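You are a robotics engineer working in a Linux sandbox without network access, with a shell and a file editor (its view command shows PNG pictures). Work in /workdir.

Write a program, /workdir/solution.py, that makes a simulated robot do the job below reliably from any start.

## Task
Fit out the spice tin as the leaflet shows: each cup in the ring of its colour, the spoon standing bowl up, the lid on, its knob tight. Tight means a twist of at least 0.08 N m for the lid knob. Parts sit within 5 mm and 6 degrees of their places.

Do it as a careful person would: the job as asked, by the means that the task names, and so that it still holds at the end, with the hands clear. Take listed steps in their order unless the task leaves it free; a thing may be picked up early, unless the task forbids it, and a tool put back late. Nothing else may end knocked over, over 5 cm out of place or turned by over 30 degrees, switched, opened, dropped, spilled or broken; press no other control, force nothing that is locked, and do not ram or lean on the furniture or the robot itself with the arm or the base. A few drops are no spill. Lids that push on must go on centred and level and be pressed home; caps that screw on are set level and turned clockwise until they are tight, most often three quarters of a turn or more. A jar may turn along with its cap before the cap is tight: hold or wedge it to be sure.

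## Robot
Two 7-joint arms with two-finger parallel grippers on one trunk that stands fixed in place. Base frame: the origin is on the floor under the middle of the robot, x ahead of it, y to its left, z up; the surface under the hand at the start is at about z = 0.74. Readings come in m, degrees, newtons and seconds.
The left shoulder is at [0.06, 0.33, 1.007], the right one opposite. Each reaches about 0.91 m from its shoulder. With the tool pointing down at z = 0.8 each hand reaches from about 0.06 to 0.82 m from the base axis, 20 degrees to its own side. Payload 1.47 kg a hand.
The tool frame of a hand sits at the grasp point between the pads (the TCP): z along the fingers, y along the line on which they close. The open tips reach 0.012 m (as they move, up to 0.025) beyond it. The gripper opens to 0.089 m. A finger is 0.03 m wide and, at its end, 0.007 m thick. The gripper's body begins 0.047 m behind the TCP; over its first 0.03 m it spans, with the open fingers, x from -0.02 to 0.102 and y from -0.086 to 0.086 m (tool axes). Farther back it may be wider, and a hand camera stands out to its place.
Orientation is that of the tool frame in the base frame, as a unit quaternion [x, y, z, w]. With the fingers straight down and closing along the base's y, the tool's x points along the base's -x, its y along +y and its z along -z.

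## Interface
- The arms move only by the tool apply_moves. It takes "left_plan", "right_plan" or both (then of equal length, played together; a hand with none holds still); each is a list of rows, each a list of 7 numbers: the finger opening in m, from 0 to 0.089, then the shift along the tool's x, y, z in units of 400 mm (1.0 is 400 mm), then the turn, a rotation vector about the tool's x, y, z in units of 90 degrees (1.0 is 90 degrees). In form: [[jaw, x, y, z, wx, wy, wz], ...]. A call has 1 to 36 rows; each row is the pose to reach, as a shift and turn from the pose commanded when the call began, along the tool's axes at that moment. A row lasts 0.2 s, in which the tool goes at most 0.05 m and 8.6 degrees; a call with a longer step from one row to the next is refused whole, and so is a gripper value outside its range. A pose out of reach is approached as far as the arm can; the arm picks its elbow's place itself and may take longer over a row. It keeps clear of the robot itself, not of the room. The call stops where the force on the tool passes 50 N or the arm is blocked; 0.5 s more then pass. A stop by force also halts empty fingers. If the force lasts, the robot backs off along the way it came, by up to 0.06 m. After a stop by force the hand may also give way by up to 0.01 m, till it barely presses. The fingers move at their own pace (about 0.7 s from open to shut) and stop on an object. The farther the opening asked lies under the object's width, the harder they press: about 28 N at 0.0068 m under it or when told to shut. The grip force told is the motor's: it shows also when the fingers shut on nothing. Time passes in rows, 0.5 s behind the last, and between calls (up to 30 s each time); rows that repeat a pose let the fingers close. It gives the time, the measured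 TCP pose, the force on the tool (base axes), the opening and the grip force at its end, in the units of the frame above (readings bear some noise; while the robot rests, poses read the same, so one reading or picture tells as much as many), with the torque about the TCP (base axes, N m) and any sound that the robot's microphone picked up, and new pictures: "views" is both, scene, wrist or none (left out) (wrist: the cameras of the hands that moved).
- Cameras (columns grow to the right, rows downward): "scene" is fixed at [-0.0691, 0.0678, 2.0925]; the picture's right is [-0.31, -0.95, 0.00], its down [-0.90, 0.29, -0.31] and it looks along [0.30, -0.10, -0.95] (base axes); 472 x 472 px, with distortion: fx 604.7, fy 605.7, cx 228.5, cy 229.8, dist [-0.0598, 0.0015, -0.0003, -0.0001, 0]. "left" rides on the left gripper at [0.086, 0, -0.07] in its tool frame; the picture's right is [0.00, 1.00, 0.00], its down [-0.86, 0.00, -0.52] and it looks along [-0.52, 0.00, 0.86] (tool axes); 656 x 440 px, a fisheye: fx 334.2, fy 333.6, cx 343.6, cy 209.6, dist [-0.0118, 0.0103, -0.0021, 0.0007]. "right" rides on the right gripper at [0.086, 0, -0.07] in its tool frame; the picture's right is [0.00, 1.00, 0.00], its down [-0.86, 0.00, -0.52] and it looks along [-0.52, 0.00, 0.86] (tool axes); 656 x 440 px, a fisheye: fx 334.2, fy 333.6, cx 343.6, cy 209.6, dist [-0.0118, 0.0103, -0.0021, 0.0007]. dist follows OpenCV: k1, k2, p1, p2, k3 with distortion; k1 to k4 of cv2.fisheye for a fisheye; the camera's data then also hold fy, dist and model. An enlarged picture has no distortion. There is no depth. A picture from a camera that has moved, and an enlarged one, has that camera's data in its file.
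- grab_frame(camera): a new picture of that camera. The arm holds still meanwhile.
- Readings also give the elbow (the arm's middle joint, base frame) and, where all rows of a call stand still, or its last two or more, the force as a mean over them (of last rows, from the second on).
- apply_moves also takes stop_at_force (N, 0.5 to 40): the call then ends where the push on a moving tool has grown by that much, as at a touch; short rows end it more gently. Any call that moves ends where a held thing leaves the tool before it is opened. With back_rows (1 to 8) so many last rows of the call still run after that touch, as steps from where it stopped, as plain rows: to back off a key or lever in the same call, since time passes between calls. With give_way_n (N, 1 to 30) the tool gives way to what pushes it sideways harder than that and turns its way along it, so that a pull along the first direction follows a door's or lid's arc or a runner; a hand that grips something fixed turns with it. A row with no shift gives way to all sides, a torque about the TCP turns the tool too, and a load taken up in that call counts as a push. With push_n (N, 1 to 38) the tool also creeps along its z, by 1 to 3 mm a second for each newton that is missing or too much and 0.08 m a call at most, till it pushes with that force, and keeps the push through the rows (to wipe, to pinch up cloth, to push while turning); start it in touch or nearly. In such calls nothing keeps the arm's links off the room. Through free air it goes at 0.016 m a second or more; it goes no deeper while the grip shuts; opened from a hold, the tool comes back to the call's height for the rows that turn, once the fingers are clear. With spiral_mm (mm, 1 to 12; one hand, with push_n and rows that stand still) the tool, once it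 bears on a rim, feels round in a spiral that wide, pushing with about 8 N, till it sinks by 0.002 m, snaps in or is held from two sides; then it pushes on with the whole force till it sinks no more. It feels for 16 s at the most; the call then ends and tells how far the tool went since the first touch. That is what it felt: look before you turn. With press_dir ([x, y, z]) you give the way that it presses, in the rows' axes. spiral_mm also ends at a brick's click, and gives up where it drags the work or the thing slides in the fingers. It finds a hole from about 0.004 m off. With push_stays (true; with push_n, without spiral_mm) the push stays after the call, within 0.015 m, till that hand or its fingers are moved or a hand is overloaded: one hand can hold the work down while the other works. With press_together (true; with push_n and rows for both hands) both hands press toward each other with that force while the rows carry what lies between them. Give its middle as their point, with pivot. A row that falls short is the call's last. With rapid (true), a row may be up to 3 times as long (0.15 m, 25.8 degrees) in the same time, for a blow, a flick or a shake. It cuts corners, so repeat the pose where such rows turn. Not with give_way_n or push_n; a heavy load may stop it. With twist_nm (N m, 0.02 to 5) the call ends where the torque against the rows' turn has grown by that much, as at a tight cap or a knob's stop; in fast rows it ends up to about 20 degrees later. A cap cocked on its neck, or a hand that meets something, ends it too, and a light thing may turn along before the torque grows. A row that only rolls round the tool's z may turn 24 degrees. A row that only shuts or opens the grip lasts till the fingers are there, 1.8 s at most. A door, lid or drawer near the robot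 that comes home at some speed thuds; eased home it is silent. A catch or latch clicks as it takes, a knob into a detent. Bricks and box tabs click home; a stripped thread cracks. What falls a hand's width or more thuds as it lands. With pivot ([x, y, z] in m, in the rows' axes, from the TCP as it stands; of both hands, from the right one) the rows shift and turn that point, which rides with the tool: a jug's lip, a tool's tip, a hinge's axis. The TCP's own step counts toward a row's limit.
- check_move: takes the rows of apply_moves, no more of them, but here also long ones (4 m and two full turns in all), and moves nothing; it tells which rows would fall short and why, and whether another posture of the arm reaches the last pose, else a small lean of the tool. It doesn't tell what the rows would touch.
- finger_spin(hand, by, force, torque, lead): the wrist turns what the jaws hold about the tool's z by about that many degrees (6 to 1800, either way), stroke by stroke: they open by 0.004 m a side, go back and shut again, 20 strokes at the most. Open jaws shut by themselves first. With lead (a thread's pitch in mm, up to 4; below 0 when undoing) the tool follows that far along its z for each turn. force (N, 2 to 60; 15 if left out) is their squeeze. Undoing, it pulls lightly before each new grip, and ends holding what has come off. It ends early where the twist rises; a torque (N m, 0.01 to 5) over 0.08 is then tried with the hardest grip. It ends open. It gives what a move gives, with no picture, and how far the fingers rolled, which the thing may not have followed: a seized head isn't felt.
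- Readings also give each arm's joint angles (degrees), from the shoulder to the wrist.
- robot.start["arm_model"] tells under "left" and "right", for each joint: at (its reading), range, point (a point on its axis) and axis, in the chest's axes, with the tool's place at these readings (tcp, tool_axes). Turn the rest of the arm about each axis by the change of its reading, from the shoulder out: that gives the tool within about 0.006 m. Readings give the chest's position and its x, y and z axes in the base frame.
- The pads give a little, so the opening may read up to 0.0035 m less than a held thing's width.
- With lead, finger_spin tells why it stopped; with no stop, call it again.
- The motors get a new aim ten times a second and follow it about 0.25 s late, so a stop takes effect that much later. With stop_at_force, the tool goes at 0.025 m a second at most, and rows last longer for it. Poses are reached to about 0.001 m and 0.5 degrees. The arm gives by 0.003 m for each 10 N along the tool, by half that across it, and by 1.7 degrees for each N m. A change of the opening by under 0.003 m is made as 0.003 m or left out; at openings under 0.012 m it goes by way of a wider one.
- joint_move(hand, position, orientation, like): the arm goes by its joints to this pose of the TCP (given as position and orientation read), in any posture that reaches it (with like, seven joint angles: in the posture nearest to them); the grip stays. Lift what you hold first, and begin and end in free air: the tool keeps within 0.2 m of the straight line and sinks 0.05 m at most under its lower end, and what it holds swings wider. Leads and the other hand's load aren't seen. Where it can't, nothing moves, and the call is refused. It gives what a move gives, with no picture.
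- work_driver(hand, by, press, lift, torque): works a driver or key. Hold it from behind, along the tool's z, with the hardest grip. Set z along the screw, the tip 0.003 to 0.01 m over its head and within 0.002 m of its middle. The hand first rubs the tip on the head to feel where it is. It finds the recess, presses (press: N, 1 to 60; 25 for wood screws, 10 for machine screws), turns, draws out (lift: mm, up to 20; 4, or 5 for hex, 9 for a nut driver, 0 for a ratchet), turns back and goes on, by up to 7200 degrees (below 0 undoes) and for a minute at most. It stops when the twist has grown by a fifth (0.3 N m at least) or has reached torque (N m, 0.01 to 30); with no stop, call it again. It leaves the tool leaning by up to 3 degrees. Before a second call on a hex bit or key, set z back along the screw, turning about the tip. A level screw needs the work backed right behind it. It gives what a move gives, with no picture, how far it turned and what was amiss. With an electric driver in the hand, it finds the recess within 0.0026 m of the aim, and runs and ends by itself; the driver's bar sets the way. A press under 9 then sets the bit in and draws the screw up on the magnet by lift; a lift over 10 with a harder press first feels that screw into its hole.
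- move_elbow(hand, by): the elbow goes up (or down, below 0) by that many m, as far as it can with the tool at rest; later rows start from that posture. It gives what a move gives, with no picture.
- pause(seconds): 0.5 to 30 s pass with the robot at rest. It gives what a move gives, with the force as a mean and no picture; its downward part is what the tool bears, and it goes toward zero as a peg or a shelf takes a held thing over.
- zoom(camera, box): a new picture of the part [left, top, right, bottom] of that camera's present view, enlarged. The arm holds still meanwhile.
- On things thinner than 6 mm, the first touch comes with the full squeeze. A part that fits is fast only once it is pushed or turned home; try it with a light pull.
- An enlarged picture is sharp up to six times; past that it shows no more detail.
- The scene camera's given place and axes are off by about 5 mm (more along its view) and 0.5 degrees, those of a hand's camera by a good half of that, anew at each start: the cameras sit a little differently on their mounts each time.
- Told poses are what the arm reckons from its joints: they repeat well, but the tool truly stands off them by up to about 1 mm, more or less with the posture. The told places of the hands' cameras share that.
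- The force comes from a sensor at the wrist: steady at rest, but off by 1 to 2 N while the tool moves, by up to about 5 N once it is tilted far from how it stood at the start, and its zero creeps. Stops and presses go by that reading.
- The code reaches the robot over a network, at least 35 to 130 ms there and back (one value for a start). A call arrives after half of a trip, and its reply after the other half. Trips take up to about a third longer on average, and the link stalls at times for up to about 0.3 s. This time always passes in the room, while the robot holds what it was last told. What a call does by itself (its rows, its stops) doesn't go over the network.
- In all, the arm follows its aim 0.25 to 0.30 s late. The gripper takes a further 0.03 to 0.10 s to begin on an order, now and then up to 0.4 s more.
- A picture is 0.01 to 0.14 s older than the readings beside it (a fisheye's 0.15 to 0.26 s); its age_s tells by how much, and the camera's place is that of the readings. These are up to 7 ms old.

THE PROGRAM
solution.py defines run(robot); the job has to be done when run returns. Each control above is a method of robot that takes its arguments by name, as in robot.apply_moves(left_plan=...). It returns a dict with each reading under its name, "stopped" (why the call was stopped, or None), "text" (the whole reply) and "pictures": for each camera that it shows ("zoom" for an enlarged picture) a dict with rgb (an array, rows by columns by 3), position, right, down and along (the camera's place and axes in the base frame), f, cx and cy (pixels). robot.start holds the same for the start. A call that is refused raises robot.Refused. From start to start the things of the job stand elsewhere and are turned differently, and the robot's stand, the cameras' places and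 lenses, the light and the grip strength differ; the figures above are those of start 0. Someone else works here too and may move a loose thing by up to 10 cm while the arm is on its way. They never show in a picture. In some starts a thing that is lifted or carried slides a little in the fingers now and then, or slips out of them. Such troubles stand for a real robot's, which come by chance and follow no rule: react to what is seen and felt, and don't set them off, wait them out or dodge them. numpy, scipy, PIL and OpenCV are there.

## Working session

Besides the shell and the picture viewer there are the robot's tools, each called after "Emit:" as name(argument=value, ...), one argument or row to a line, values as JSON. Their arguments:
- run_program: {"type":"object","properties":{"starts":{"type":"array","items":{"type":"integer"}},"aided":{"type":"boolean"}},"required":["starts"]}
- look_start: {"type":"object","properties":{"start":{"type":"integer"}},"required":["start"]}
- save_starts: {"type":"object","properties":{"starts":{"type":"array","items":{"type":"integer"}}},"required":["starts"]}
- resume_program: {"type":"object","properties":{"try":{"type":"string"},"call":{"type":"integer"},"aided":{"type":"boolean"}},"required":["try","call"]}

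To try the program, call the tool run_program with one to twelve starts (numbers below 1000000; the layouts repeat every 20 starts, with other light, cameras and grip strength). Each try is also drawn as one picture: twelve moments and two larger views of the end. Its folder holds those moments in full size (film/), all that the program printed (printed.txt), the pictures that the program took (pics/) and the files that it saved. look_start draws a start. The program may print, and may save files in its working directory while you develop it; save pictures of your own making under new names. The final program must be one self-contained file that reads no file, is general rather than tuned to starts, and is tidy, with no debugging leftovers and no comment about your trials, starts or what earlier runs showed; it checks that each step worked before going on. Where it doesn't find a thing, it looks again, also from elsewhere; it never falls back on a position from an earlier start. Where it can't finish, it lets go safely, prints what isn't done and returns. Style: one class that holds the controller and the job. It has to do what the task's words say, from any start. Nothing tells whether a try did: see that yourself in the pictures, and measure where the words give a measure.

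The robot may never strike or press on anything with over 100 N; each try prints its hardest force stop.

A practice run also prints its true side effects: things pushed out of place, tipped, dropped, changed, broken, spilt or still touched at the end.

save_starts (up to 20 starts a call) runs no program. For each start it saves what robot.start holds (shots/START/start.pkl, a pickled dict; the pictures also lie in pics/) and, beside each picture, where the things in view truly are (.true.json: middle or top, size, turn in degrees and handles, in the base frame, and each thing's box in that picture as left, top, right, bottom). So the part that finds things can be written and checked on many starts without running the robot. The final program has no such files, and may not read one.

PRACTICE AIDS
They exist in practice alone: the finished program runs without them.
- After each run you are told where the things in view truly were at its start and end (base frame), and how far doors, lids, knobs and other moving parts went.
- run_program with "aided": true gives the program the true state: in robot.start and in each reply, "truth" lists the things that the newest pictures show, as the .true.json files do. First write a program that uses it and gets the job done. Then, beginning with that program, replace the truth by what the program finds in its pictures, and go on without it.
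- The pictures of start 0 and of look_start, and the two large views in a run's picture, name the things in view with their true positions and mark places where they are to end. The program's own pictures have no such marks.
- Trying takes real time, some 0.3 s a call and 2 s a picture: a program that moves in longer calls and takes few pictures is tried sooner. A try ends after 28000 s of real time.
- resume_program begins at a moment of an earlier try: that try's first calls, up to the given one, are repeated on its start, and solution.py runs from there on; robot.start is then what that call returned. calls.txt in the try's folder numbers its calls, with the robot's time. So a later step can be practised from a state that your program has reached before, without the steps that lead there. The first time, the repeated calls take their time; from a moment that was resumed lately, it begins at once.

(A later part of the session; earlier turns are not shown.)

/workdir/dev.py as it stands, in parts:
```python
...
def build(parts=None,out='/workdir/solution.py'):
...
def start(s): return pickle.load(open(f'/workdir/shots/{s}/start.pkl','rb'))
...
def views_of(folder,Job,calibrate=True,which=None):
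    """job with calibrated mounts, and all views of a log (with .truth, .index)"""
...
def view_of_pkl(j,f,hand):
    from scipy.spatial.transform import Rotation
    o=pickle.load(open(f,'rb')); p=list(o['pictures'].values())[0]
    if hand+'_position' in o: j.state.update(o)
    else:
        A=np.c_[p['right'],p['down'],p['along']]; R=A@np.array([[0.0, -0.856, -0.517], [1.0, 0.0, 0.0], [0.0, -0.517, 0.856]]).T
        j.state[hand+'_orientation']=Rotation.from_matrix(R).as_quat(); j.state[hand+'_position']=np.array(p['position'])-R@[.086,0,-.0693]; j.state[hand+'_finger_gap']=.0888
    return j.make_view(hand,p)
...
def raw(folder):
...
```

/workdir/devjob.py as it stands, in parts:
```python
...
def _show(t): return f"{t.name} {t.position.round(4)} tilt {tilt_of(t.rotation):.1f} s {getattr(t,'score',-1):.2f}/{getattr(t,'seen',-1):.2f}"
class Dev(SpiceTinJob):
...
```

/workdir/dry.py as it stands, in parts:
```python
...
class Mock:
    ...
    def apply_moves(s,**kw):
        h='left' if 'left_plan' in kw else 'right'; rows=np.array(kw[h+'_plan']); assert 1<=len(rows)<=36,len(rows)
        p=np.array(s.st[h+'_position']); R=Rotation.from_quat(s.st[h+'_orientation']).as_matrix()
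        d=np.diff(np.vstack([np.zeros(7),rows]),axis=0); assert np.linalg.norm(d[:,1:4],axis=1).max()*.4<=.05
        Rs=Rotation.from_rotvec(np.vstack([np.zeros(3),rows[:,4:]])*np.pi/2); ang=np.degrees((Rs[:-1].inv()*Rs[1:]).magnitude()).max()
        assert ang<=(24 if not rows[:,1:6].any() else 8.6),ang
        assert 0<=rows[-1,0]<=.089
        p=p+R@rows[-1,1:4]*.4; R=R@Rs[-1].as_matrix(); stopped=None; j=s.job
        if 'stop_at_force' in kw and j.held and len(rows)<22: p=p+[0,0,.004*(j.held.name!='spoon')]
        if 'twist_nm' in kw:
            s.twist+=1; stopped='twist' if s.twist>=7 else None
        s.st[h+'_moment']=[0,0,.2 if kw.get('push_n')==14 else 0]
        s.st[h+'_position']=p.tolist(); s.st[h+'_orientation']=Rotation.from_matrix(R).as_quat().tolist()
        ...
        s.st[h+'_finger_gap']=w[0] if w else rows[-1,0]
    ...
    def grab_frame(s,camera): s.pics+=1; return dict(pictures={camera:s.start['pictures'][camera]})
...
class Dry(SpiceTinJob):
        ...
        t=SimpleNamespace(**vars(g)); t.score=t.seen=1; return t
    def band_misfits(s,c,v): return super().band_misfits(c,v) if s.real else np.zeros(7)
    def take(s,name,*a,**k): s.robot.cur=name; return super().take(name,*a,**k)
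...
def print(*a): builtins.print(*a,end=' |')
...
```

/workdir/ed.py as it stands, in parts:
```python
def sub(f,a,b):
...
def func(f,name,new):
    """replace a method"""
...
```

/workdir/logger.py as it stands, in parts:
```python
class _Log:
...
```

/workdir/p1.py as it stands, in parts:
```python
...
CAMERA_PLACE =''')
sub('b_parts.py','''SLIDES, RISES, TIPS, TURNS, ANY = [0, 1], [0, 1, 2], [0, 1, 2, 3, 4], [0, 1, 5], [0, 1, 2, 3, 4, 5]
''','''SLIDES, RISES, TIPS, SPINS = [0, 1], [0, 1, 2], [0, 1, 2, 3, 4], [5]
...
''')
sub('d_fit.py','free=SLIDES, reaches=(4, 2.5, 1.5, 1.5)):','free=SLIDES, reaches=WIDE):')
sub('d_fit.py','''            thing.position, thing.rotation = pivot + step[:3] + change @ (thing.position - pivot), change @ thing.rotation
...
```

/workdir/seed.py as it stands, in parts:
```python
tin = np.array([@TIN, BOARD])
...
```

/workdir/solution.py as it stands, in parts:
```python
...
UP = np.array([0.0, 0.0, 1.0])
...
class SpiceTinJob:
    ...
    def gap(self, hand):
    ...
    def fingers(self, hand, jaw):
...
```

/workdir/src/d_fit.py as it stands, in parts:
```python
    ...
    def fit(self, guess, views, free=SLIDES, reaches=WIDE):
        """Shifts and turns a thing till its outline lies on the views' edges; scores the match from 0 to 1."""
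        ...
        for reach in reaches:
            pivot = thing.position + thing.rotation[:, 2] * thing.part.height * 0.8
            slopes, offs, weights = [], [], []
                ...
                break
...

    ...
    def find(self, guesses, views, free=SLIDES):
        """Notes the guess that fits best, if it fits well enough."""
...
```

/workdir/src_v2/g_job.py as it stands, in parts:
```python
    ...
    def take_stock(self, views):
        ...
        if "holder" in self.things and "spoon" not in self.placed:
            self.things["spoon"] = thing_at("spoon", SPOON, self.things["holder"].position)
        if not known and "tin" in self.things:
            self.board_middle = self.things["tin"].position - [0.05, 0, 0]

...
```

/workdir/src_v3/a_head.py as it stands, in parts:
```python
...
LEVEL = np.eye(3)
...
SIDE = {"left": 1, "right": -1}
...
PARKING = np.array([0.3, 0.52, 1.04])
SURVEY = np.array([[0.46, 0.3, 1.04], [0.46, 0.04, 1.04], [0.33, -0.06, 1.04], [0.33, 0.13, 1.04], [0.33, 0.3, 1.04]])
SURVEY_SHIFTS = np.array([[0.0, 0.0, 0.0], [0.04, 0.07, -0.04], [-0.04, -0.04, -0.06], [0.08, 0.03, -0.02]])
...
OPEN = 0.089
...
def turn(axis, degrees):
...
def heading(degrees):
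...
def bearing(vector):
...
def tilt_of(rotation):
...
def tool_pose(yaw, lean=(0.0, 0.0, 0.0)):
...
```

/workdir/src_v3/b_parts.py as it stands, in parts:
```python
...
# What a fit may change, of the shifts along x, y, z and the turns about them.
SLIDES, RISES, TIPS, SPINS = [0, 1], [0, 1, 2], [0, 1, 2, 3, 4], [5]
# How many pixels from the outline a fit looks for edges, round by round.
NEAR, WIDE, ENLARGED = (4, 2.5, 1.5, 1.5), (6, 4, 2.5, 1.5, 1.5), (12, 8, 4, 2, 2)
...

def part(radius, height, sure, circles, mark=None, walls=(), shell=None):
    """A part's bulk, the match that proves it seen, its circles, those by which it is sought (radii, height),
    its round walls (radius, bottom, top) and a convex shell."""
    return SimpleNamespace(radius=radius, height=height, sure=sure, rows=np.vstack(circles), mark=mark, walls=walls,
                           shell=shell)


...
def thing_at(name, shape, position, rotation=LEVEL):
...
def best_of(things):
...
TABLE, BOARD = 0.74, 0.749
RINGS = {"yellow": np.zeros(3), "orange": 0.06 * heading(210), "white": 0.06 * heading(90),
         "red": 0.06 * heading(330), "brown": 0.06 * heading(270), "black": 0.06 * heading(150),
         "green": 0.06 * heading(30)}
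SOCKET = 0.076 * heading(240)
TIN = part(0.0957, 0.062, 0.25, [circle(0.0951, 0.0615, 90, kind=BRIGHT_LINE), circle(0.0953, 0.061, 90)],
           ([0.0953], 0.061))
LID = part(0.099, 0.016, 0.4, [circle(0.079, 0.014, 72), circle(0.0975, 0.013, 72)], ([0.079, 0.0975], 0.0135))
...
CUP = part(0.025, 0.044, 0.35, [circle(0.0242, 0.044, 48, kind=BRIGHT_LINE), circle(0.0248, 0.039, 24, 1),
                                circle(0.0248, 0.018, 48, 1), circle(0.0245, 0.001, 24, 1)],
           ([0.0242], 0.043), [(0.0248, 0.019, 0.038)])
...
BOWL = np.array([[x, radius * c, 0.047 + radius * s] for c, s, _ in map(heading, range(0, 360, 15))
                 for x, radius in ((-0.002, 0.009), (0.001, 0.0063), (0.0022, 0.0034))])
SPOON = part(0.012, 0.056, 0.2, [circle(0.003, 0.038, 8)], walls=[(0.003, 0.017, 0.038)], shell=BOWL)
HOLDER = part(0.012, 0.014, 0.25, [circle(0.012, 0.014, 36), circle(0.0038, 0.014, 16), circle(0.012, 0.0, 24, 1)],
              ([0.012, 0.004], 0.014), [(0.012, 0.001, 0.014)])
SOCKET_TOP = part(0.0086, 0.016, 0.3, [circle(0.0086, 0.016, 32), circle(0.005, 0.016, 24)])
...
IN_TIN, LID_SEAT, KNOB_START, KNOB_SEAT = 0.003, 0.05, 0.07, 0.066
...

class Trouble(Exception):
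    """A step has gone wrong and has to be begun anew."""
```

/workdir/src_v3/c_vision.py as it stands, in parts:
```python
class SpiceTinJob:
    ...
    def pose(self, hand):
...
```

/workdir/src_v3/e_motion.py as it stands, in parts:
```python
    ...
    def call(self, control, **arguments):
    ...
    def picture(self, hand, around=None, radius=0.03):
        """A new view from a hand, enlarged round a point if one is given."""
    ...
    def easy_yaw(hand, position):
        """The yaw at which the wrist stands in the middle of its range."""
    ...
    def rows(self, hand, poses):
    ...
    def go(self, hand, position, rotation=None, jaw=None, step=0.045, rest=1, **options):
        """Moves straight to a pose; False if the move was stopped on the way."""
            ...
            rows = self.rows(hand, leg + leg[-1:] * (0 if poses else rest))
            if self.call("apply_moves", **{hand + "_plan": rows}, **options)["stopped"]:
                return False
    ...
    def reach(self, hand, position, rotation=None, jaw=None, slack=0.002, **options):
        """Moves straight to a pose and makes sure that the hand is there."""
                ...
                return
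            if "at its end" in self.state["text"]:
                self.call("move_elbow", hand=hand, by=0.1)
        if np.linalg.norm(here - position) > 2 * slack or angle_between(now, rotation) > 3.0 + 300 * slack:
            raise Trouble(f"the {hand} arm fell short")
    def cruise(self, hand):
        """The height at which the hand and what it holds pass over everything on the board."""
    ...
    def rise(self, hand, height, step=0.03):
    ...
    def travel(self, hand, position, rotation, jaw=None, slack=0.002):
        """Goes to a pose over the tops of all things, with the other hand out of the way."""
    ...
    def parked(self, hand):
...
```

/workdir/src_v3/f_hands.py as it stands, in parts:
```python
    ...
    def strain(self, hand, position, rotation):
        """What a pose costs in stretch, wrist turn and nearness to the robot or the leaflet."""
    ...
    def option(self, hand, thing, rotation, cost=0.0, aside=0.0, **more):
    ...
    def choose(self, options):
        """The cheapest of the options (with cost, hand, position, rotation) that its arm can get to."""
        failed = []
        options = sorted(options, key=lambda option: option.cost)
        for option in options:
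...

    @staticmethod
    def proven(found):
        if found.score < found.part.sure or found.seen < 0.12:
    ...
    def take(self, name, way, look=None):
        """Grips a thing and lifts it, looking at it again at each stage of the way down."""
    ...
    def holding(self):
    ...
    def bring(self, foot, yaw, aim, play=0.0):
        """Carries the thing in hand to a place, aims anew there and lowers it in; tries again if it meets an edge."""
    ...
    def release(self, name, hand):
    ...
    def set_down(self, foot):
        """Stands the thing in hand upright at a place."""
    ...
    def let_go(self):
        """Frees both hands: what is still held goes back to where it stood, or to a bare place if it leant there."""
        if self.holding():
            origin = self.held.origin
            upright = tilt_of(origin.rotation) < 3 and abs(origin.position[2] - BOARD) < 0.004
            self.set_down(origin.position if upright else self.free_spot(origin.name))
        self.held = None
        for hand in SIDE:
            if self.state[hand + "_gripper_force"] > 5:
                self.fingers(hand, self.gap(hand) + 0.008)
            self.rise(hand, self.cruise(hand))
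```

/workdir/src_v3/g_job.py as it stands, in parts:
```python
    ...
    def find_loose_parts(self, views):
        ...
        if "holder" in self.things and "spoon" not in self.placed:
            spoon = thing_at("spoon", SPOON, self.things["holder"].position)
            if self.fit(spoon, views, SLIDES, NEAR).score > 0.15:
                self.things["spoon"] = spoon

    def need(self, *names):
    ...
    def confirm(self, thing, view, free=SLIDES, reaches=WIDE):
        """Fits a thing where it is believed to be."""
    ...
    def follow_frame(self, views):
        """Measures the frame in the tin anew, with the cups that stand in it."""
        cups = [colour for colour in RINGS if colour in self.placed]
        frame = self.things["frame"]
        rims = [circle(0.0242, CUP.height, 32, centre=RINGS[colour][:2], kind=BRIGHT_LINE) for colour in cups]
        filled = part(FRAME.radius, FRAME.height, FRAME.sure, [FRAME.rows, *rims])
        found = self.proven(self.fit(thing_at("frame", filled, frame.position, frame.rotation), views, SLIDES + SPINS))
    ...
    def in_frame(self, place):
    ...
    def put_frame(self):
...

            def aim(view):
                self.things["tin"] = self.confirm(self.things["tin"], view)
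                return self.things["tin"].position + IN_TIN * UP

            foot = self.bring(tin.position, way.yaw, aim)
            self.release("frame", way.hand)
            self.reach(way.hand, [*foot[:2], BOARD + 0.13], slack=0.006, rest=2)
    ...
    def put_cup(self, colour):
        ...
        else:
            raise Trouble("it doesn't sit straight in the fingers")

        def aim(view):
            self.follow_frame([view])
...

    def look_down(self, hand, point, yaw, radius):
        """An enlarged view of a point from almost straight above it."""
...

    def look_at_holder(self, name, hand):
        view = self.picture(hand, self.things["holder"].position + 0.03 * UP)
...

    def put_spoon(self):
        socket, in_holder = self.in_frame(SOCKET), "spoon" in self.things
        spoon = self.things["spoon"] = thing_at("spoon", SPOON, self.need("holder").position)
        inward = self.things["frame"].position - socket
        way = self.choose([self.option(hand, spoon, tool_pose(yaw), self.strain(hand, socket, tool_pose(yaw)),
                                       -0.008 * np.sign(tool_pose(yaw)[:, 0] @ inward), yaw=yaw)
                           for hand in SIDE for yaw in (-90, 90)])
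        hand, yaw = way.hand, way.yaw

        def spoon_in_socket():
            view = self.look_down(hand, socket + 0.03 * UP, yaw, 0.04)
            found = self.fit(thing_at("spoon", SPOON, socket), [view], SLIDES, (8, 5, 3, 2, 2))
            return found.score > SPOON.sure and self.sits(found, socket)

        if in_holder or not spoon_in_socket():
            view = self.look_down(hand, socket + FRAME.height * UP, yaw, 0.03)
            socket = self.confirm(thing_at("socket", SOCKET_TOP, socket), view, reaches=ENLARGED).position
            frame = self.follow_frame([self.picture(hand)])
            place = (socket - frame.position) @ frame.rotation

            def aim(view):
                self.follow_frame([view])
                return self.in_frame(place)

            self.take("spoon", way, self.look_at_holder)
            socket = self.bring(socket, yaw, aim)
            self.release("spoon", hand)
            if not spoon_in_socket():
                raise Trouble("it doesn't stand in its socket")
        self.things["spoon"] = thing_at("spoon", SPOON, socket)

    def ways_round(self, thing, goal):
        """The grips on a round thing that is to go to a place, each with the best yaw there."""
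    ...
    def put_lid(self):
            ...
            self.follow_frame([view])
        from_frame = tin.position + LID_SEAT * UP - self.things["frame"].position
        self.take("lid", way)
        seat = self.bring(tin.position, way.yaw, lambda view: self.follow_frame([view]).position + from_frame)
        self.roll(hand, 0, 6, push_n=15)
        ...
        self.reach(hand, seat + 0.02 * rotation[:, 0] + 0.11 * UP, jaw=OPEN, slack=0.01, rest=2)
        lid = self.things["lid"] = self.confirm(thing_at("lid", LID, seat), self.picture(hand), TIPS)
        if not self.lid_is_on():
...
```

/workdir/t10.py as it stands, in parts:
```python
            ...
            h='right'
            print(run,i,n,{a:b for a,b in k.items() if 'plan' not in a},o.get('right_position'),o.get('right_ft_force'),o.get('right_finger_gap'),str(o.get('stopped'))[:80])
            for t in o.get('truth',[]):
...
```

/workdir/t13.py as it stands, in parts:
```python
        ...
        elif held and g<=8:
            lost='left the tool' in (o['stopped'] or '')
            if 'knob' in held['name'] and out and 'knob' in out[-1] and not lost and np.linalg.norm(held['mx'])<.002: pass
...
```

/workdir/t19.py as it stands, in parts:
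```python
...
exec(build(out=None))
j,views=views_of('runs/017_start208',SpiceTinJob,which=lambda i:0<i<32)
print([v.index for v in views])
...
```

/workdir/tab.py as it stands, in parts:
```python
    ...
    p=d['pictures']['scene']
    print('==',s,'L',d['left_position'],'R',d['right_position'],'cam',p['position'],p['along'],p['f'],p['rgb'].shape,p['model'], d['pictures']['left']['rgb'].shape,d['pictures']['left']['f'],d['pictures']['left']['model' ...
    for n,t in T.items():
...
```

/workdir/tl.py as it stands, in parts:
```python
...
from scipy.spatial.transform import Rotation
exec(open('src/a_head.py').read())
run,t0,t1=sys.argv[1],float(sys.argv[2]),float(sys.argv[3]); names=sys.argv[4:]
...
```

```bash
cd /workdir && python3 - <<'EOF'
from dev import *
import glob
for f in ['020_start228','020_start229','020_start230','020_start234','017_start208','017_start203']:
    log=raw('runs/'+f); z0=None
    for i,(n,k,o) in enumerate(log):
        if n!='apply_moves' or not isinstance(o,dict): continue
        h='left' if 'left_plan' in k else 'right'; rows=np.array(k[h+'_plan'])
        if not rows[:,1:].any() and o[h+'_gripper_force']>8: z0=o[h+'_position'][2]; t0=o['clock']; i0=i; g0=o[h+'_finger_gap']; lost=False
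        if z0 and not lost and ('left the tool' in (o['stopped'] or '') or o[h+'_finger_gap']<g0-.002):
            lost=True; print(f,i-i0,f"dt {o['clock']-t0:.1f} dz {o[h+'_position'][2]-z0:.3f} gap {g0}->{o[h+'_finger_gap']}",len(rows),(o['stopped'] or '')[:18],o['text'][o['text'].find('sound'):][:60] if 'sound' in o['text'] else '')
for s in range(20):
    st=start(s); print(s,st['left_position'],st['right_position'],end='; ')
EOF
```

```text
020_start228 13 dt 25.0 dz 0.089 gap 0.0764->0.0699 21  
020_start228 2 dt 2.7 dz 0.080 gap 0.0502->0.0399 2 stopped in row 2 ( 
020_start228 1 dt 1.6 dz 0.025 gap 0.0502->0.0399 4 stopped in row 4 ( 
020_start228 3 dt 4.2 dz 0.080 gap 0.0502->0.0395 9 stopped in row 5 ( 
020_start228 15 dt 21.7 dz 0.057 gap 0.0502->0.0247 4  
020_start228 2 dt 2.5 dz 0.081 gap 0.0057->0.0 2  
020_start228 2 dt 2.6 dz 0.080 gap 0.0057->0.0 2 stopped in row 2 ( 
020_start229 13 dt 23.6 dz 0.089 gap 0.0764->0.07 21  
020_start229 1 dt 1.3 dz 0.025 gap 0.0496->0.04 4 stopped in row 4 ( 
020_start229 2 dt 2.6 dz 0.080 gap 0.0496->0.04 2 stopped in row 2 ( 
020_start229 15 dt 20.3 dz 0.058 gap 0.0487->0.0249 4  
020_start230 13 dt 24.3 dz 0.087 gap 0.0764->0.07 21  
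020_start230 1 dt 1.4 dz 0.025 gap 0.05->0.04 4 stopped in row 4 ( 
020_start230 15 dt 20.9 dz 0.056 gap 0.05->0.0248 4  
020_start234 13 dt 24.7 dz 0.089 gap 0.0765->0.07 21  
020_start234 1 dt 1.2 dz 0.025 gap 0.0493->0.04 4 stopped in row 4 ( 
020_start234 3 dt 4.0 dz 0.080 gap 0.05->0.0395 11 stopped in row 6 ( 
020_start234 15 dt 21.3 dz 0.056 gap 0.05->0.0245 4  
017_start208 14 dt 26.4 dz 0.087 gap 0.0765->0.07 21  
017_start208 1 dt 1.4 dz 0.025 gap 0.0484->0.0376 4 stopped in row 4 ( 
017_start208 2 dt 2.5 dz 0.075 gap 0.0484->0.0396 2 stopped in row 2 ( 
017_start208 2 dt 2.8 dz 0.075 gap 0.0484->0.0396 2 stopped in row 2 ( 
017_start203 14 dt 26.2 dz 0.087 gap 0.0764->0.07 21  
017_start203 2 dt 2.5 dz 0.081 gap 0.0488->0.04 2 stopped in row 2 ( 
0 [0.4007, 0.2315, 1.0462] [0.384, -0.0769, 1.0702]; 1 [0.4485, 0.1124, 1.0325] [0.4249, -0.1837, 1.0342]; 2 [0.3782, 0.1022, 1.0661] [0.505, -0.3346, 1.0465]; 3 [0.4018, 0.2296, 1.0699] [0.3635, -0.1457, 1.1058]; 4 [0.4729, 0.4636, 1.0414] [0.4542, -0.089, 1.0056]; 5 [0.4268, 0.1786, 1.0078] [0.4909, -0.244, 0.999]; 6 [0.4522, 0.4541, 1.0143] [0.463, -0.0092, 1.085]; 7 [0.3694, 0.1303, 1.0936] [0.413, -0.2087, 1.0394]; 8 [0.3958, 0.31, 1.0438] [0.4916, -0.1041, 1.0093]; 9 [0.4311, 0.2926, 1.044] [0.385, -0.07, 1.0651]; 10 [0.3566, 0.1626, 1.0891] [0.428, -0.1769, 1.0329]; 11 [0.4, 0.2326, 1.102] [0.4479, -0.1153, 1.0068]; 12 [0.4609, 0.4014, 1.0123] [0.3899, -0.0339, 1.0543]; 13 [0.3832, 0.3719, 1.0903] [0.4613, -0.03, 1.0196]; 14 [0.3806, 0.3133, 1.0806] [0.5418, -0.0674, 1.0368]; 15 [0.4685, 0.2571, 1.0233] [0.4269, -0.1769, 1.0346]; 16 [0.3597, 0.2906, 1.091] [0.4628, 0.0059, 1.0414]; 17 [0.4042, 0.2257, 1.0602] [0.4345, -0.1601, 1.0611]; 18 [0.4342, 0.1605, 1.0492] [0.4393, -0.1454, 1.0064]; 19 [0.3525, 0.1703, 1.0958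] [0.4185, -0.1968, 1.0654]; 
```

```bash
cd /workdir && python3 - <<'EOF'
from ed import *
sub('a_head.py','''SURVEY = ''','''EASY_POSTURE = [10.0, -44.0, -35.0, 134.0, -28.0, 87.0, -72.0]
SURVEY = ''')
sub('e_motion.py','''            if "at its end" in self.state["text"]:
                self.call("move_elbow", hand=hand, by=0.1)
''','')
func('e_motion.py','park','''
    def winding(self, hand):
        """How far the arm has swung its elbow round from the easy posture on its ways."""
        return abs(self.state[hand + "_joint angles"][0] - EASY_POSTURE[0])

    def park(self, hand):
        """Takes an empty hand aside and unwinds its arm there."""
        place = PARKING * [1, SIDE[hand], 1]
        rotation = tool_pose(self.easy_yaw(hand, place) - 100 * SIDE[hand])
        if not self.parked(hand):
            self.rise(hand, self.cruise(hand))
            self.reach(hand, place, rotation, OPEN, 0.02, rest=0)
            if self.winding(hand) > 25:
                self.call("joint_move", hand=hand, position=place.tolist(), like=EASY_POSTURE,
                          orientation=Rotation.from_matrix(rotation).as_quat().tolist())
''')
sub('f_hands.py','''        failed = []
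''','''        for hand in SIDE:
            if self.winding(hand) > 90 and not self.held:
                self.park(hand)
        failed = []
''')
sub('g_job.py','''        for hand in SIDE:
            here = self.pose(hand)[0]
            if not self.parked(hand):
                self.reach([hand''' if False else '''        for hand in SIDE:
            here = self.pose(hand)[0]
            if not self.parked(hand):
                self.reach(hand, [min(here[0], 0.45), here[1], max(here[2], PARKING[2])], slack=0.02, rest=0)
''','''        for hand in SIDE:
            here = self.pose(hand)[0]
            if here[0] > 0.45:
                self.go(hand, [0.45, here[1], max(here[2], PARKING[2])], rest=0)
            self.park(hand)
''')
sub('b_parts.py','TIN = part(0.0957, 0.062, 0.25,','TIN = part(0.0957, 0.062, 0.15,')
EOF
grep -n "spoon\|knob" runs/020_start231/dbg.txt | cut -c1-120 | tail -22; python3 tl.py 020_start231 262 292 spoon | cut -c1-170 | head -50; sed -n 1,3p runs/020_start231/calls.txt
```

```text
1:37    survey tin [ 0.5559 -0.0592  0.749 ] tilt 0.0 s 0.65/4.63; lid [ 0.5565 -0.3047  0.7485] tilt 0.3 s 0.92/4.13; f
73:282    lower spoon -0.0035 [0.1, -0.1, 0.1]
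85:321    fit knob [0.4613 0.0675 0.749 ] tilt 0.0 s 0.64/0.67
86:322    fit knob [0.4614 0.0677 0.749 ] tilt 0.0 s 0.52/0.70
87:325    fit knob [0.4613 0.0675 0.749 ] tilt 0.0 s 0.59/0.71
88:337    hand [ 0.1 -0.1 -0.5] knob [ 0.5556 -0.0594  0.8465] tilt 0.5 s 0.53/0.43
90:342    lower knob -0.0 [0.0, -0.5, 0.6]
92:451    fit knob [ 0.558  -0.0598  0.8125] tilt 0.0 s 0.49/0.68
171 262.2 r 4  [0.615, -0.0288, 0.8793] yaw -150 lean [-0. -0.] F [0.1, -0.3, 0.1] gap 0.0701 g 0.0  
172 grab_frame right 
173 check_move  every row is in reach
174 265.5 r 13  [0.5178, -0.186, 0.8696] yaw -90 lean [-0. -0.] F [0.2, -0.2, 0.1] gap 0.0888 g 0.0  
175 zoom right 
176 grab_frame right 
177 267.2 r 4  [0.4613, -0.1771, 0.8581] yaw -90 lean [0. 0.] F [-0.1, -0.3, 0.1] gap 0.0247 g 0.1  
178 zoom right 
179 268.4 r 2  [0.461, -0.1769, 0.8453] yaw -90 lean [-0. -0.] F [-0.2, -0.1, 0.0] gap 0.0247 g 0.1  
180 zoom right 
181 271.0 r 9 {'stop_at_force': 4} [0.4611, -0.1774, 0.8142] yaw -90 lean [0. 0.] F [0.0, -0.6, 0.1] gap 0.0247 g 0.0  
182 zoom right 
183 272.8 r 3  [0.4612, -0.1774, 0.8143] yaw -90 lean [0. 0.] F [0.1, -0.4, 0.0] gap 0.0041 g 26.2  
184 274.2 r 4  [0.4616, -0.177, 0.8389] yaw -90 lean [0. 0.] F [0.0, -0.4, 0.1] gap 0.0041 g 26.1  
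        -> spice spoon (0.461, -0.185, 0.802) 0 -90.0
185 275.2 r 2  [0.4617, -0.1777, 0.8944] yaw -90 lean [0. 0.] F [0.0, -0.7, 0.1] gap 0.0041 g 26.3  
        -> spice spoon (0.462, -0.185, 0.857) 0 -90.0
186 277.4 r 8  [0.5186, -0.1181, 0.8941] yaw -90 lean [0. 0.] F [-0.1, -0.6, -0.1] gap 0.0041 g 25.6  
        -> spice spoon (0.519, -0.126, 0.857) 0 -90.0
187 grab_frame right 
188 278.5 r 2  [0.5192, -0.1193, 0.894] yaw -90 lean [0. 0.] F [-0.1, -0.4, 0.1] gap 0.0041 g 25.4  
189 282.3 r 16 {'stop_at_force': 3} [0.5179, -0.1187, 0.8223] yaw -90 lean [0. 0.] F [0.1, -0.1, 0.1] gap 0.0041 g 25.2  
        -> spice spoon (0.518, -0.126, 0.785) 0 -90.0
190 283.7 r 3  [0.5179, -0.1188, 0.8224] yaw -90 lean [0. 0.] F [0.0, -0.2, 0.4] gap 0.012 g 0.1  
        -> spice spoon (0.518, -0.126, 0.78) 0 -90.0
191 284.9 r 3  [0.518, -0.1192, 0.8478] yaw -90 lean [0. 0.] F [-0.1, -0.2, 0.3] gap 0.012 g 0.1  
192 285.6 r 1  [0.5178, -0.1187, 0.8583] yaw -90 lean [0. 0.] F [-0.1, -0.5, 0.1] gap 0.012 g 0.1  
193 287.0 r 4  [0.5194, -0.1863, 0.8691] yaw -90 lean [ 0. -0.] F [-0.1, 0.0, 0.2] gap 0.0883 g 0.1  
194 zoom right 
195 check_move  every row is in reach
196 288.1 r 1  [0.519, -0.1868, 0.8795] yaw -90 lean [ 0. -0.] F [0.0, -0.4, 0.2] gap 0.0883 g 0.1  
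1 0.8 s apply_moves
2 1.6 s apply_moves
3 5.8 s apply_moves
```

```bash
cd /workdir && grep -n "" runs/020_start231/calls.txt | sed -n 180,186p; cat > exp.py <<'EOF'
"""exp.py body.py : solution.py = src + logger + experiment body (job, log, T() available)"""
import sys,textwrap
from dev import build
src=build(out=None)+open('/workdir/logger.py').read()+open('/workdir/devjob.py').read()+'''
def run(robot):
    log = _Log(robot)
    log.start = dict(log.pause(seconds=0.5), pictures={h: log.grab_frame(camera=h)['pictures'][h] for h in SIDE})
    job = Dev(log)
    def T(key, cam='scene'):
        return next((t for t in log.grab_frame(camera=cam).get('truth', []) if key in t['name']), None)
'''+textwrap.indent(open(sys.argv[1]).read(),'    ')
open('/workdir/solution.py','w').write(src)
EOF
cat > e1.py <<'EOF'
h='right'; job.jaw[h]=0.0
p0,R0=job.pose(h)
for lift in (0.018,0.03,0.045,0.06):
    job.go(h,p0+lift*UP,step=0.01,rest=0)
    job.fingers(h,0.025)
    job.reach(h,p0+0.07*UP,slack=.01)
    t=T('spoon',h); print(lift,t and (t['centre'],t['tilt'],t['yaw']))
    if not t or t['tilt']>10: break
    job.go(h,p0,step=0.01,rest=2); job.fingers(h,0.0); print(job.gap(h))
job.reach(h,p0+0.12*UP,jaw=OPEN,slack=.01)
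t=T('spoon',h); print(t)
EOF
python3 exp.py e1.py
```

```text
180:180 268.5 s zoom
181:181 271.0 s apply_moves
182:182 271.1 s zoom
183:183 272.8 s apply_moves
184:184 274.2 s apply_moves
185:185 275.2 s apply_moves
186:186 277.4 s apply_moves
```

Emit:
resume_program(
  try="020_start231",
  call=183,
  aided=true,
)

```text
start 231: the program ran to its end; ended at 308 s after 29 calls; force stops 0; side effects: none; picture: runs/021_start231/film.png
truly, at the start (base frame, m): cup frame middle [0.556, 0.18, 0.757], turned -90.0 degrees; turmeric cup middle [0.394, -0.236, 0.771], turned -90.0 degrees; chilli cup middle [0.352, 0.074, 0.771], turned -104.0 degrees; cardamom cup middle [0.411, -0.338, 0.771], turned 116.0 degrees; salt cup middle [0.393, 0.275, 0.771], turned -15.0 degrees; peppercorn cup middle [0.364, -0.048, 0.771], turned -60.0 degrees; masala cup middle [0.432, 0.183, 0.771], turned 96.0 degrees; clove cup middle [0.362, -0.155, 0.771], turned 46.0 degrees; spice spoon middle [0.461, -0.185, 0.777], turned -90.0 degrees; spice tin lid middle [0.556, -0.305, 0.763], turned -90.0 degrees; lid knob middle [0.461, 0.068, 0.763], turned -90.0 degrees; spice tin middle [0.556, -0.06, 0.78], turned -90.0 degrees; spice board middle [0.506, -0.06, 0.751], turned -90.0 degrees; spice tin leaflet middle [0.847, -0.116, 0.873], turned -81.0 degrees; yellow napkin middle [0.676, 0.465, 0.756], its own corners [[0.716, 0.5, 0.741], [0.76, 0.397, 0.75], [0.682, 0.336, 0.741], [0.543, 0.573, 0.741]], 34% lying open
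truly, at the end (base frame, m): cup frame middle [0.557, -0.061, 0.76], turned -91.0 degrees; turmeric cup middle [0.556, -0.061, 0.774], turned -89.0 degrees; chilli cup middle [0.608, -0.091, 0.774], turned -105.0 degrees; cardamom cup middle [0.61, -0.032, 0.774], turned 115.0 degrees; salt cup middle [0.557, -0.001, 0.774], turned -16.0 degrees; peppercorn cup middle [0.506, -0.031, 0.774], turned -61.0 degrees; masala cup middle [0.505, -0.09, 0.774], turned 96.0 degrees; clove cup middle [0.557, -0.12, 0.774], turned 45.0 degrees; spice spoon middle [0.461, -0.182, 0.777], turned -90.0 degrees; spice tin lid middle [0.556, -0.305, 0.763], turned -90.0 degrees; lid knob middle [0.461, 0.068, 0.763], turned -90.0 degrees; spice tin middle [0.556, -0.06, 0.78], turned -90.0 degrees; spice board middle [0.506, -0.06, 0.751], turned -90.0 degrees; spice tin leaflet middle [0.847, -0.116, 0.873], turned -81.0 degrees
278 0.018 ([0.461, -0.185, 0.777], 0, -90.0)
282 0.0041
285 0.03 ([0.461, -0.185, 0.777], 0, -94.0)
290 0.0041
293 0.045 ([0.461, -0.185, 0.777], 0, -92.0)
298 0.0041
302 0.06 ([0.46, -0.182, 0.777], 8, -86.0)
306 0.0041
308 {'name': 'spice spoon', 'centre': [0.461, -0.182, 0.777], 'size': [0.018, 0.006, 0.056], 'yaw': -90.
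```

```bash
cd /workdir && python3 tl.py 020_start231 322 334 knob | cut -c1-150; python3 - <<'EOF'
from dev import *
import glob
for f in sorted(glob.glob('runs/020_*'))+sorted(glob.glob('runs/019_*')):
    T={}
    for n,k,o in raw(f):
        if isinstance(o,dict): T.update({t['name']:t for t in o.get('truth',[])})
    print(f[-3:],T['spice spoon']['tilt'],max(t['tilt'] for n,t in T.items() if 'cup' in n),T['spice tin lid']['tilt'],T['lid knob']['tilt'],end=' | ')
EOF
cat > e2.py <<'EOF'
h=[x for x in SIDE if job.state[x+'_gripper_force']>10][0]; job.jaw[h]=0.02
p0,R0=job.pose(h); k0=np.array(T('knob',h)['centre'])
for lift,side in ((0.03,0),(0.05,0),(0.08,0),(0.08,0),(0.08,.05),(0.08,.1)):
    p=job.pose(h)[0]
    job.go(h,p+lift*UP,step=0.03,rest=0)
    if side: job.go(h,p+lift*UP+[-side,0,0],jaw=0.04,step=0.02,rest=0)
    job.fingers(h,0.05)
    job.reach(h,job.pose(h)[0]+(0.1-lift)*UP,slack=.01)
    t=T('knob',h) or T('knob'); print(lift,side,t and (t['centre'],t['tilt'],t['yaw']))
    if not t or t['tilt']>10: break
    q=p0+np.array(t['centre'])-k0
    job.reach(h,q+.05*UP); job.go(h,q,step=0.01,rest=2); job.fingers(h,0.02)
EOF
python3 exp.py e2.py
```

```text
221 322.3 r 5  [0.4611, 0.0676, 0.8168] yaw 120 lean [ 0. -0.] F [-0.4, -0.1, 0.3] gap 0.0499 g 0.0  
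222 grab_frame right 
223 324.8 r 9 {'stop_at_force': 4} [0.4617, 0.0675, 0.7841] yaw 120 lean [ 0. -0.] F [-0.3, -0.1, 0.2] gap 0.0499 g 0.1  
224 grab_frame right 
225 326.3 r 3  [0.4617, 0.0675, 0.784] yaw 120 lean [ 0. -0.] F [-0.3, -0.2, 0.2] gap 0.0319 g 28.2  
226 327.7 r 4  [0.462, 0.0673, 0.8085] yaw 120 lean [-0.  0.] F [-0.2, -0.2, 0.0] gap 0.0319 g 28.2  
        -> lid knob (0.461, 0.068, 0.788) 1 -90.0
227 329.5 r 6  [0.4617, 0.0673, 0.8817] yaw 120 lean [-0.  0.] F [-0.2, -0.3, 0.1] gap 0.0319 g 28.5  
        -> lid knob (0.461, 0.068, 0.861) 1 -90.0
224 0 0 0 0 | 225 0 0 0 0 | 226 0 0 0 0 | 227 0 0 0 0 | 228 0 0 0 0 | 229 0 0 0 0 | 230 0 0 0 0 | 231 0 0 0 0 | 232 0 0 0 0 | 233 0 0 0 0 | 234 0 0 0 0 | 235 0 0 0 0 | 212 0 0 0 0 | 213 0 0 0 0 | 214 0 0 0 0 | 215 0 22 0 0 | 216 0 0 0 0 | 217 0 0 0 0 | 218 0 0 0 0 | 219 0 0 0 0 | 220 0 0 0 0 | 221 0 0 0 0 | 222 0 21 0 0 | 223 0 0 0 0 | 
```

Emit:
resume_program(
  try="020_start231",
  call=225,
  aided=true,
)

```text
start 231: the program ran to its end; ended at 385 s after 48 calls; force stops 0; side effects: dabba knob is still touched; picture: runs/022_start231/film.png
truly, at the start (base frame, m): cup frame middle [0.556, 0.18, 0.757], turned -90.0 degrees; turmeric cup middle [0.394, -0.236, 0.771], turned -90.0 degrees; chilli cup middle [0.352, 0.074, 0.771], turned -104.0 degrees; cardamom cup middle [0.411, -0.338, 0.771], turned 116.0 degrees; salt cup middle [0.393, 0.275, 0.771], turned -15.0 degrees; peppercorn cup middle [0.364, -0.048, 0.771], turned -60.0 degrees; masala cup middle [0.432, 0.183, 0.771], turned 96.0 degrees; clove cup middle [0.362, -0.155, 0.771], turned 46.0 degrees; spice spoon middle [0.461, -0.185, 0.777], turned -90.0 degrees; spice tin lid middle [0.556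, -0.305, 0.763], turned -90.0 degrees; lid knob middle [0.461, 0.068, 0.763], turned -90.0 degrees; spice tin middle [0.556, -0.06, 0.78], turned -90.0 degrees; spice board middle [0.506, -0.06, 0.751], turned -90.0 degrees; spice tin leaflet middle [0.847, -0.116, 0.873], turned -81.0 degrees; yellow napkin middle [0.676, 0.465, 0.756], its own corners [[0.716, 0.5, 0.741], [0.76, 0.397, 0.75], [0.682, 0.336, 0.741], [0.543, 0.573, 0.741]], 34% lying open
truly, at the end (base frame, m): cup frame middle [0.557, -0.061, 0.76], turned -91.0 degrees; turmeric cup middle [0.556, -0.061, 0.774], turned -89.0 degrees; cardamom cup middle [0.61, -0.032, 0.774], turned 115.0 degrees; salt cup middle [0.557, -0.001, 0.774], turned -16.0 degrees; peppercorn cup middle [0.506, -0.031, 0.774], turned -61.0 degrees; masala cup middle [0.505, -0.09, 0.774], turned 96.0 degrees; spice tin lid middle [0.557, -0.059, 0.813], turned -90.0 degrees; lid knob middle [0.464, 0.069, 0.763], turned -89.0 degrees; spice board middle [0.506, -0.06, 0.751], turned -90.0 degrees; spice tin middle [0.556, -0.06, 0.78], turned -90.0 degrees; spice tin leaflet middle [0.847, -0.116, 0.873], turned -81.0 degrees; yellow napkin middle [0.676, 0.465, 0.756], its own corners [[0.716, 0.5, 0.741], [0.76, 0.397, 0.75], [0.682, 0.336, 0.741], [0.543, 0.573, 0.741]], 34% lying open
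331 0.03 0 ([0.461, 0.068, 0.763], 0, -90.0)
340 0.05 0 ([0.462, 0.068, 0.763], 0, -90.0)
349 0.08 0 ([0.463, 0.068, 0.763], 0, -90.0)
358 0.08 0 ([0.464, 0.069, 0.763], 0, -90.0)
369 0.08 0.05 ([0.464, 0.069, 0.763], 0, -89.0)
379 0.08 0.1 ([0.464, 0.069, 0.763], 0, -89.0)
```

```bash
cd /workdir && python3 - <<'EOF'
from ed import *
sub('b_parts.py','SLIDES, RISES, TIPS, SPINS = [0, 1], [0, 1, 2], [0, 1, 2, 3, 4], [5]','SLIDES, RISES, TIPS, LEANS, SPINS = [0, 1], [0, 1, 2], [0, 1, 2, 3, 4], [3, 4], [5]')
sub('b_parts.py','''def part(radius, height, sure, circles, mark=None, walls=(), shell=None):
    """A part's bulk, the match that proves it seen, its circles, those by which it is sought (radii, height),
    its round walls (radius, bottom, top) and a convex shell."""
    return SimpleNamespace(radius=radius, height=height, sure=sure, rows=np.vstack(circles), mark=mark, walls=walls,
                           shell=shell)
''','''def part(radius, height, sure, circles, mark=None, walls=(), shell=None, pivot=None):
    """A part's bulk, the match that proves it seen, its circles, those by which it is sought (radii, height),
    its round walls (radius, bottom, top), a convex shell and the height about which a fit leans it."""
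    return SimpleNamespace(radius=radius, height=height, sure=sure, rows=np.vstack(circles), mark=mark, walls=walls,
                           shell=shell, pivot=pivot or 0.8 * height)
''')
sub('b_parts.py','shell=BOWL)','shell=BOWL, pivot=0.007)')
sub('d_fit.py','thing.part.height * 0.8','thing.part.pivot')
func('g_job.py','look_at_holder','''
    def spoon_in(self, hole, view):
        """The spoon as it stands or leans in a hole, or None."""
        leans = [LEVEL] + [turn(heading(direction), 7) for direction in range(0, 360, 60)]
        upright, *leaning = [self.fit(thing_at("spoon", SPOON, hole + SPOON.pivot * (UP - lean[:, 2]), lean), [view],
                                      LEANS + SPINS, (8, 5, 3, 2, 2)) for lean in leans]
        found = best_of(leaning) if best_of(leaning).score > upright.score + 0.05 else upright
        return found if found.score > SPOON.sure and tilt_of(found.rotation) < 17 else None
''')
EOF
cat > t27.py <<'EOF'
from dev import *
exec(build(out=None))
SPOON.sure=0
for run in sys.argv[1:]:
    log=raw('runs/'+run); z=[i for i,(n,k,o) in enumerate(log) if n=='zoom']
    first=[i for i,(n,k,o) in enumerate(log) if n=='grab_frame'][:10]
    keep=set(first+z[:2]+z[-1:]); j,vs=views_of('runs/'+run,SpiceTinJob,which=lambda i:i in keep); T={}; out=''
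    for n,k,o in log[:z[-1]+1]:
        if isinstance(o,dict): T.update({t['name']:t for t in o.get('truth',[])})
    f=np.array(T['cup frame']['centre']); f[2]=BOARD+IN_TIN
    a,b,c=[v for v in vs if not v.fisheye]
    for n in RINGS: j.things[n]=thing_at(n,CUP,f+RINGS[n])
    j.things['tin']=thing_at('tin',TIN,[*T['spice tin']['centre'][:2],BOARD])
    s=j.fit(thing_at('socket',SOCKET_TOP,f+SOCKET),[a],SLIDES,ENLARGED); out+=f'sock {s.score:.2f} '
    h=j.fit(thing_at('holder',HOLDER,j.things['tin'].position+[-.095,-.125,0]),[b],SLIDES,ENLARGED); out+=f'hold {h.score:.2f} '
    for lab,v,p in(('empty',a,s.position),('holder',b,h.position),('socket',c,s.position)):
        t=j.spoon_in(p,v); out+=f"| {lab} "+(f"{t.score:.2f} {np.degrees(t.rotation[:2,2]).round(1)} yaw {bearing(t.rotation[:,0]):.0f} " if t else 'None ')
    print(run[-3:],out)
EOF
(python3 t27.py 020_start22{5,6,7,8,9} 020_start235 & python3 t27.py 020_start23{0,1,2,3,4} & wait)
```

```text
230 sock 0.56 hold 0.61 | empty 0.11 [5.6 3.9] yaw -2 | holder 0.55 [-0.1  2.2] yaw -1 | socket 0.38 [-0.3 -0.8] yaw 0 
231 sock 0.60 hold 0.58 | empty 0.11 [6.3 3.3] yaw 5 | holder 0.47 [0.2 0.7] yaw -2 | socket 0.33 [-0.9  0.8] yaw 0 
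232 sock 0.55 hold 0.57 | empty 0.12 [7.2 1.9] yaw 6 | holder 0.50 [0.2 0.7] yaw -0 | socket 0.48 [0.2 0.3] yaw 0 
233 sock 0.61 hold 0.57 | empty 0.19 [5.2 4.3] yaw 7 | holder 0.56 [0.5 0.9] yaw -2 | socket 0.38 [-1.   0.6] yaw 0 
234 sock 0.58 hold 0.57 | empty 0.17 [6.  4.4] yaw -1 | holder 0.51 [0.1 1.2] yaw -0 | socket 0.52 [ 0.6 -0.8] yaw 1 
225 sock 0.53 hold 0.68 | empty 0.16 [6.1 4.6] yaw 1 | holder 0.48 [0.1 1.3] yaw -0 | socket 0.43 [-0.2  1.2] yaw 1 
226 sock 0.50 hold 0.65 | empty 0.19 [5.9 2.1] yaw -7 | holder 0.53 [ 0.5 -1. ] yaw 1 | socket 0.41 [-0.3 -1.2] yaw 1 
227 sock 0.55 hold 0.55 | empty 0.16 [0.5 7.8] yaw 2 | holder 0.45 [0.4 1.1] yaw -0 | socket 0.38 [ 1.2 -0.1] yaw -1 
228 sock 0.59 hold 0.54 | empty 0.16 [6.5 3.3] yaw -13 | holder 0.55 [0.2 0.9] yaw -0 | socket 0.32 [-0.4  1.6] yaw 0 
229 sock 0.59 hold 0.58 | empty 0.16 [5.6 3.8] yaw -4 | holder 0.55 [0.2 0.8] yaw -2 | socket 0.31 [ 0.7 -0.5] yaw 5 
235 sock 0.55 hold 0.65 | empty 0.16 [5.6 4.8] yaw 2 | holder 0.55 [0.1 1.5] yaw -1 | socket 0.35 [-0.4  0.9] yaw 1 
```

```bash
cd /workdir && python3 - <<'EOF'
from ed import *
sub('b_parts.py','SPOON = part(0.012, 0.056, 0.2,','SPOON = part(0.012, 0.056, 0.25,')
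sub('g_job.py','''            spoon = thing_at("spoon", SPOON, self.things["holder"].position)
            if self.fit(spoon, views, SLIDES, NEAR).score > 0.15:
                self.things["spoon"] = spoon
''','''            self.things["spoon"] = thing_at("spoon", SPOON, self.things["holder"].position)
''')
func('g_job.py','look_down','''
    def look_down(self, hand, hole, yaw):
        """An enlarged view of a hole and what stands in it, from almost straight above."""
        rotation = tool_pose(yaw)
        self.travel(hand, [*(hole - 0.06 * rotation[:, 0])[:2], BOARD + 0.12], rotation, OPEN, 0.004)
        return self.picture(hand, hole + 0.025 * UP, 0.035)
''')
func('g_job.py','spoon_in','''
    def spoon_in(self, hole, view):
        """The spoon as it stands or leans in a hole, or None."""
        leans = [LEVEL] + [turn(heading(direction), 7) for direction in range(0, 360, 60)]
        upright, *leaning = [self.fit(spoon_at(hole, lean), [view], LEANS + SPINS, (8, 5, 3, 2, 2)) for lean in leans]
        found = best_of(leaning) if best_of(leaning).score > upright.score + 0.05 else upright
        return found if found.score > SPOON.sure and tilt_of(found.rotation) < 17 else None

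    def take_spoon(self, way, hole, spoon):
        """Pinches the bowl by its faces, which sets it straight across them; a lean along them is allowed for."""
        lean = -np.degrees(np.arcsin(spoon.rotation[1, 2]))
        spoon = self.things["spoon"] = spoon_at(hole, turn([1, 0, 0], lean if abs(lean) > 3.5 else 0.0))
        self.take("spoon", self.option(way.hand, spoon, way.rotation, aside=way.aside), lambda *_: spoon)
''')
func('g_job.py','put_spoon','''
    def put_spoon(self):
        """Moves the spoon from its holder into the frame's socket, or sets it in anew if it leans there."""
        holder, socket = self.need("holder"), self.in_frame(SOCKET)
        inward = self.things["frame"].position - socket
        way = self.choose([self.option(hand, self.things["spoon"], tool_pose(yaw),
                                       self.strain(hand, socket, tool_pose(yaw)),
                                       -0.008 * np.sign(tool_pose(yaw)[:, 0] @ inward), yaw=yaw)
                           for hand in SIDE for yaw in (-90, 90)])
        hand = way.hand
        view = self.look_down(hand, socket, way.yaw)
        frame = self.follow_frame([self.picture(hand)])
        found = self.fit(thing_at("socket", SOCKET_TOP, self.in_frame(SOCKET)), [view], SLIDES, ENLARGED)
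        place = (found.position - frame.position) @ frame.rotation if found.score > SOCKET_TOP.sure else SOCKET
        in_socket = self.spoon_in(self.in_frame(place), view)
        view = self.look_down(hand, holder.position, way.yaw)
        holder = self.things["holder"] = self.confirm(holder, view, reaches=ENLARGED)
        in_holder = self.spoon_in(holder.position, view)
        if in_holder:
            self.take_spoon(way, holder.position, in_holder)
        elif not in_socket:
            raise Trouble("spoon is not found")
        elif tilt_of(in_socket.rotation) > 4.5:
            self.take_spoon(way, self.in_frame(place) + 0.005 * UP, in_socket)
        if self.held:
            socket = self.bring(socket, way.yaw, lambda seen: self.follow_frame([seen]) and self.in_frame(place))
            self.release("spoon", hand)
            in_socket = self.spoon_in(socket, self.look_down(hand, socket, way.yaw))
            if not in_socket or tilt_of(in_socket.rotation) > 4.5:
                raise Trouble("it doesn't stand upright in its socket")
        self.things["spoon"] = in_socket
''')
sub('g_job.py','''lambda seen: self.follow_frame([seen]) and self.in_frame(place))''','''partial(self.aim_in_frame, place))''')
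sub('g_job.py','''        def aim(view):
            self.follow_frame([view])
            return self.in_frame(RINGS[colour])

        ring = self.bring(self.in_frame(RINGS[colour]), way.yaw, aim)
''','''        ring = self.bring(self.in_frame(RINGS[colour]), way.yaw, partial(self.aim_in_frame, RINGS[colour]))
''')
sub('g_job.py','''            raise Trouble("it doesn't sit straight in the fingers")

''','''            raise Trouble("it doesn't sit straight in the fingers")
''')
sub('g_job.py','''    @staticmethod
    def sits(''','''    def aim_in_frame(self, place, view):
        self.follow_frame([view])
        return self.in_frame(place)

    @staticmethod
    def sits(''')
sub('g_job.py','''        from_frame = tin.position + LID_SEAT * UP - self.things["frame"].position
''','''        frame = self.things["frame"]
        place = (tin.position + LID_SEAT * UP - frame.position) @ frame.rotation
''')
sub('g_job.py','''lambda view: self.follow_frame([view]).position + from_frame)''','''partial(self.aim_in_frame, place))''')
sub('g_job.py','''        lid = self.things["lid"] = self.confirm(thing_at("lid", LID, seat)''','''        self.things["lid"] = self.confirm(thing_at("lid", LID, seat)''')
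sub('b_parts.py','''class Trouble(''','''def spoon_at(hole, lean):
    return thing_at("spoon", SPOON, hole + SPOON.pivot * (UP - lean[:, 2]), lean)


class Trouble(''')
sub('f_hands.py','''        if self.holding():
            origin = self.held.origin
''','''        if self.holding() and self.held.name == "spoon":
            self.set_down(self.things["holder"].position)
        elif self.holding():
            origin = self.held.origin
''')
EOF
cat >> devjob.py <<'EOF'
    def spoon_in(s, hole, v):
        t = super().spoon_in(hole, v); print('   spoon_in', hole.round(4), t and (_show(t), np.degrees(t.rotation[:2, 2]).round(1))); return t
EOF
sed -i 's/    def band_misfits(s,c,v): return super/    def spoon_in(s,h,v): return spoon_at(h,LEVEL)\n&/' dry.py; python3 dry.py 104; tail -3 runs/021_start231/calls.txt; python3 mk.py 8 0.556,-0.06
```

```text
210 306.3 s apply_moves
211 308.3 s apply_moves
212 308.4 s grab_frameTraceback (most recent call last):
  File "/workdir/dry.py", line 45, in <module>
    m=Mock(f'runs/013_start{f}'); m.cur=None; j=m.job=Dry(m); j.run(); builtins.print('\n',f,m.st['clock'],m.n,m.pics)
                                                              ~~~~~^^
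  File "<string>", line 1204, in run
  File "<string>", line 1178, in attempt
  File "<string>", line 881, in survey
  File "<string>", line 647, in park
  File "<string>", line 536, in call
AttributeError: 'Mock' object has no attribute 'joint_move'
```

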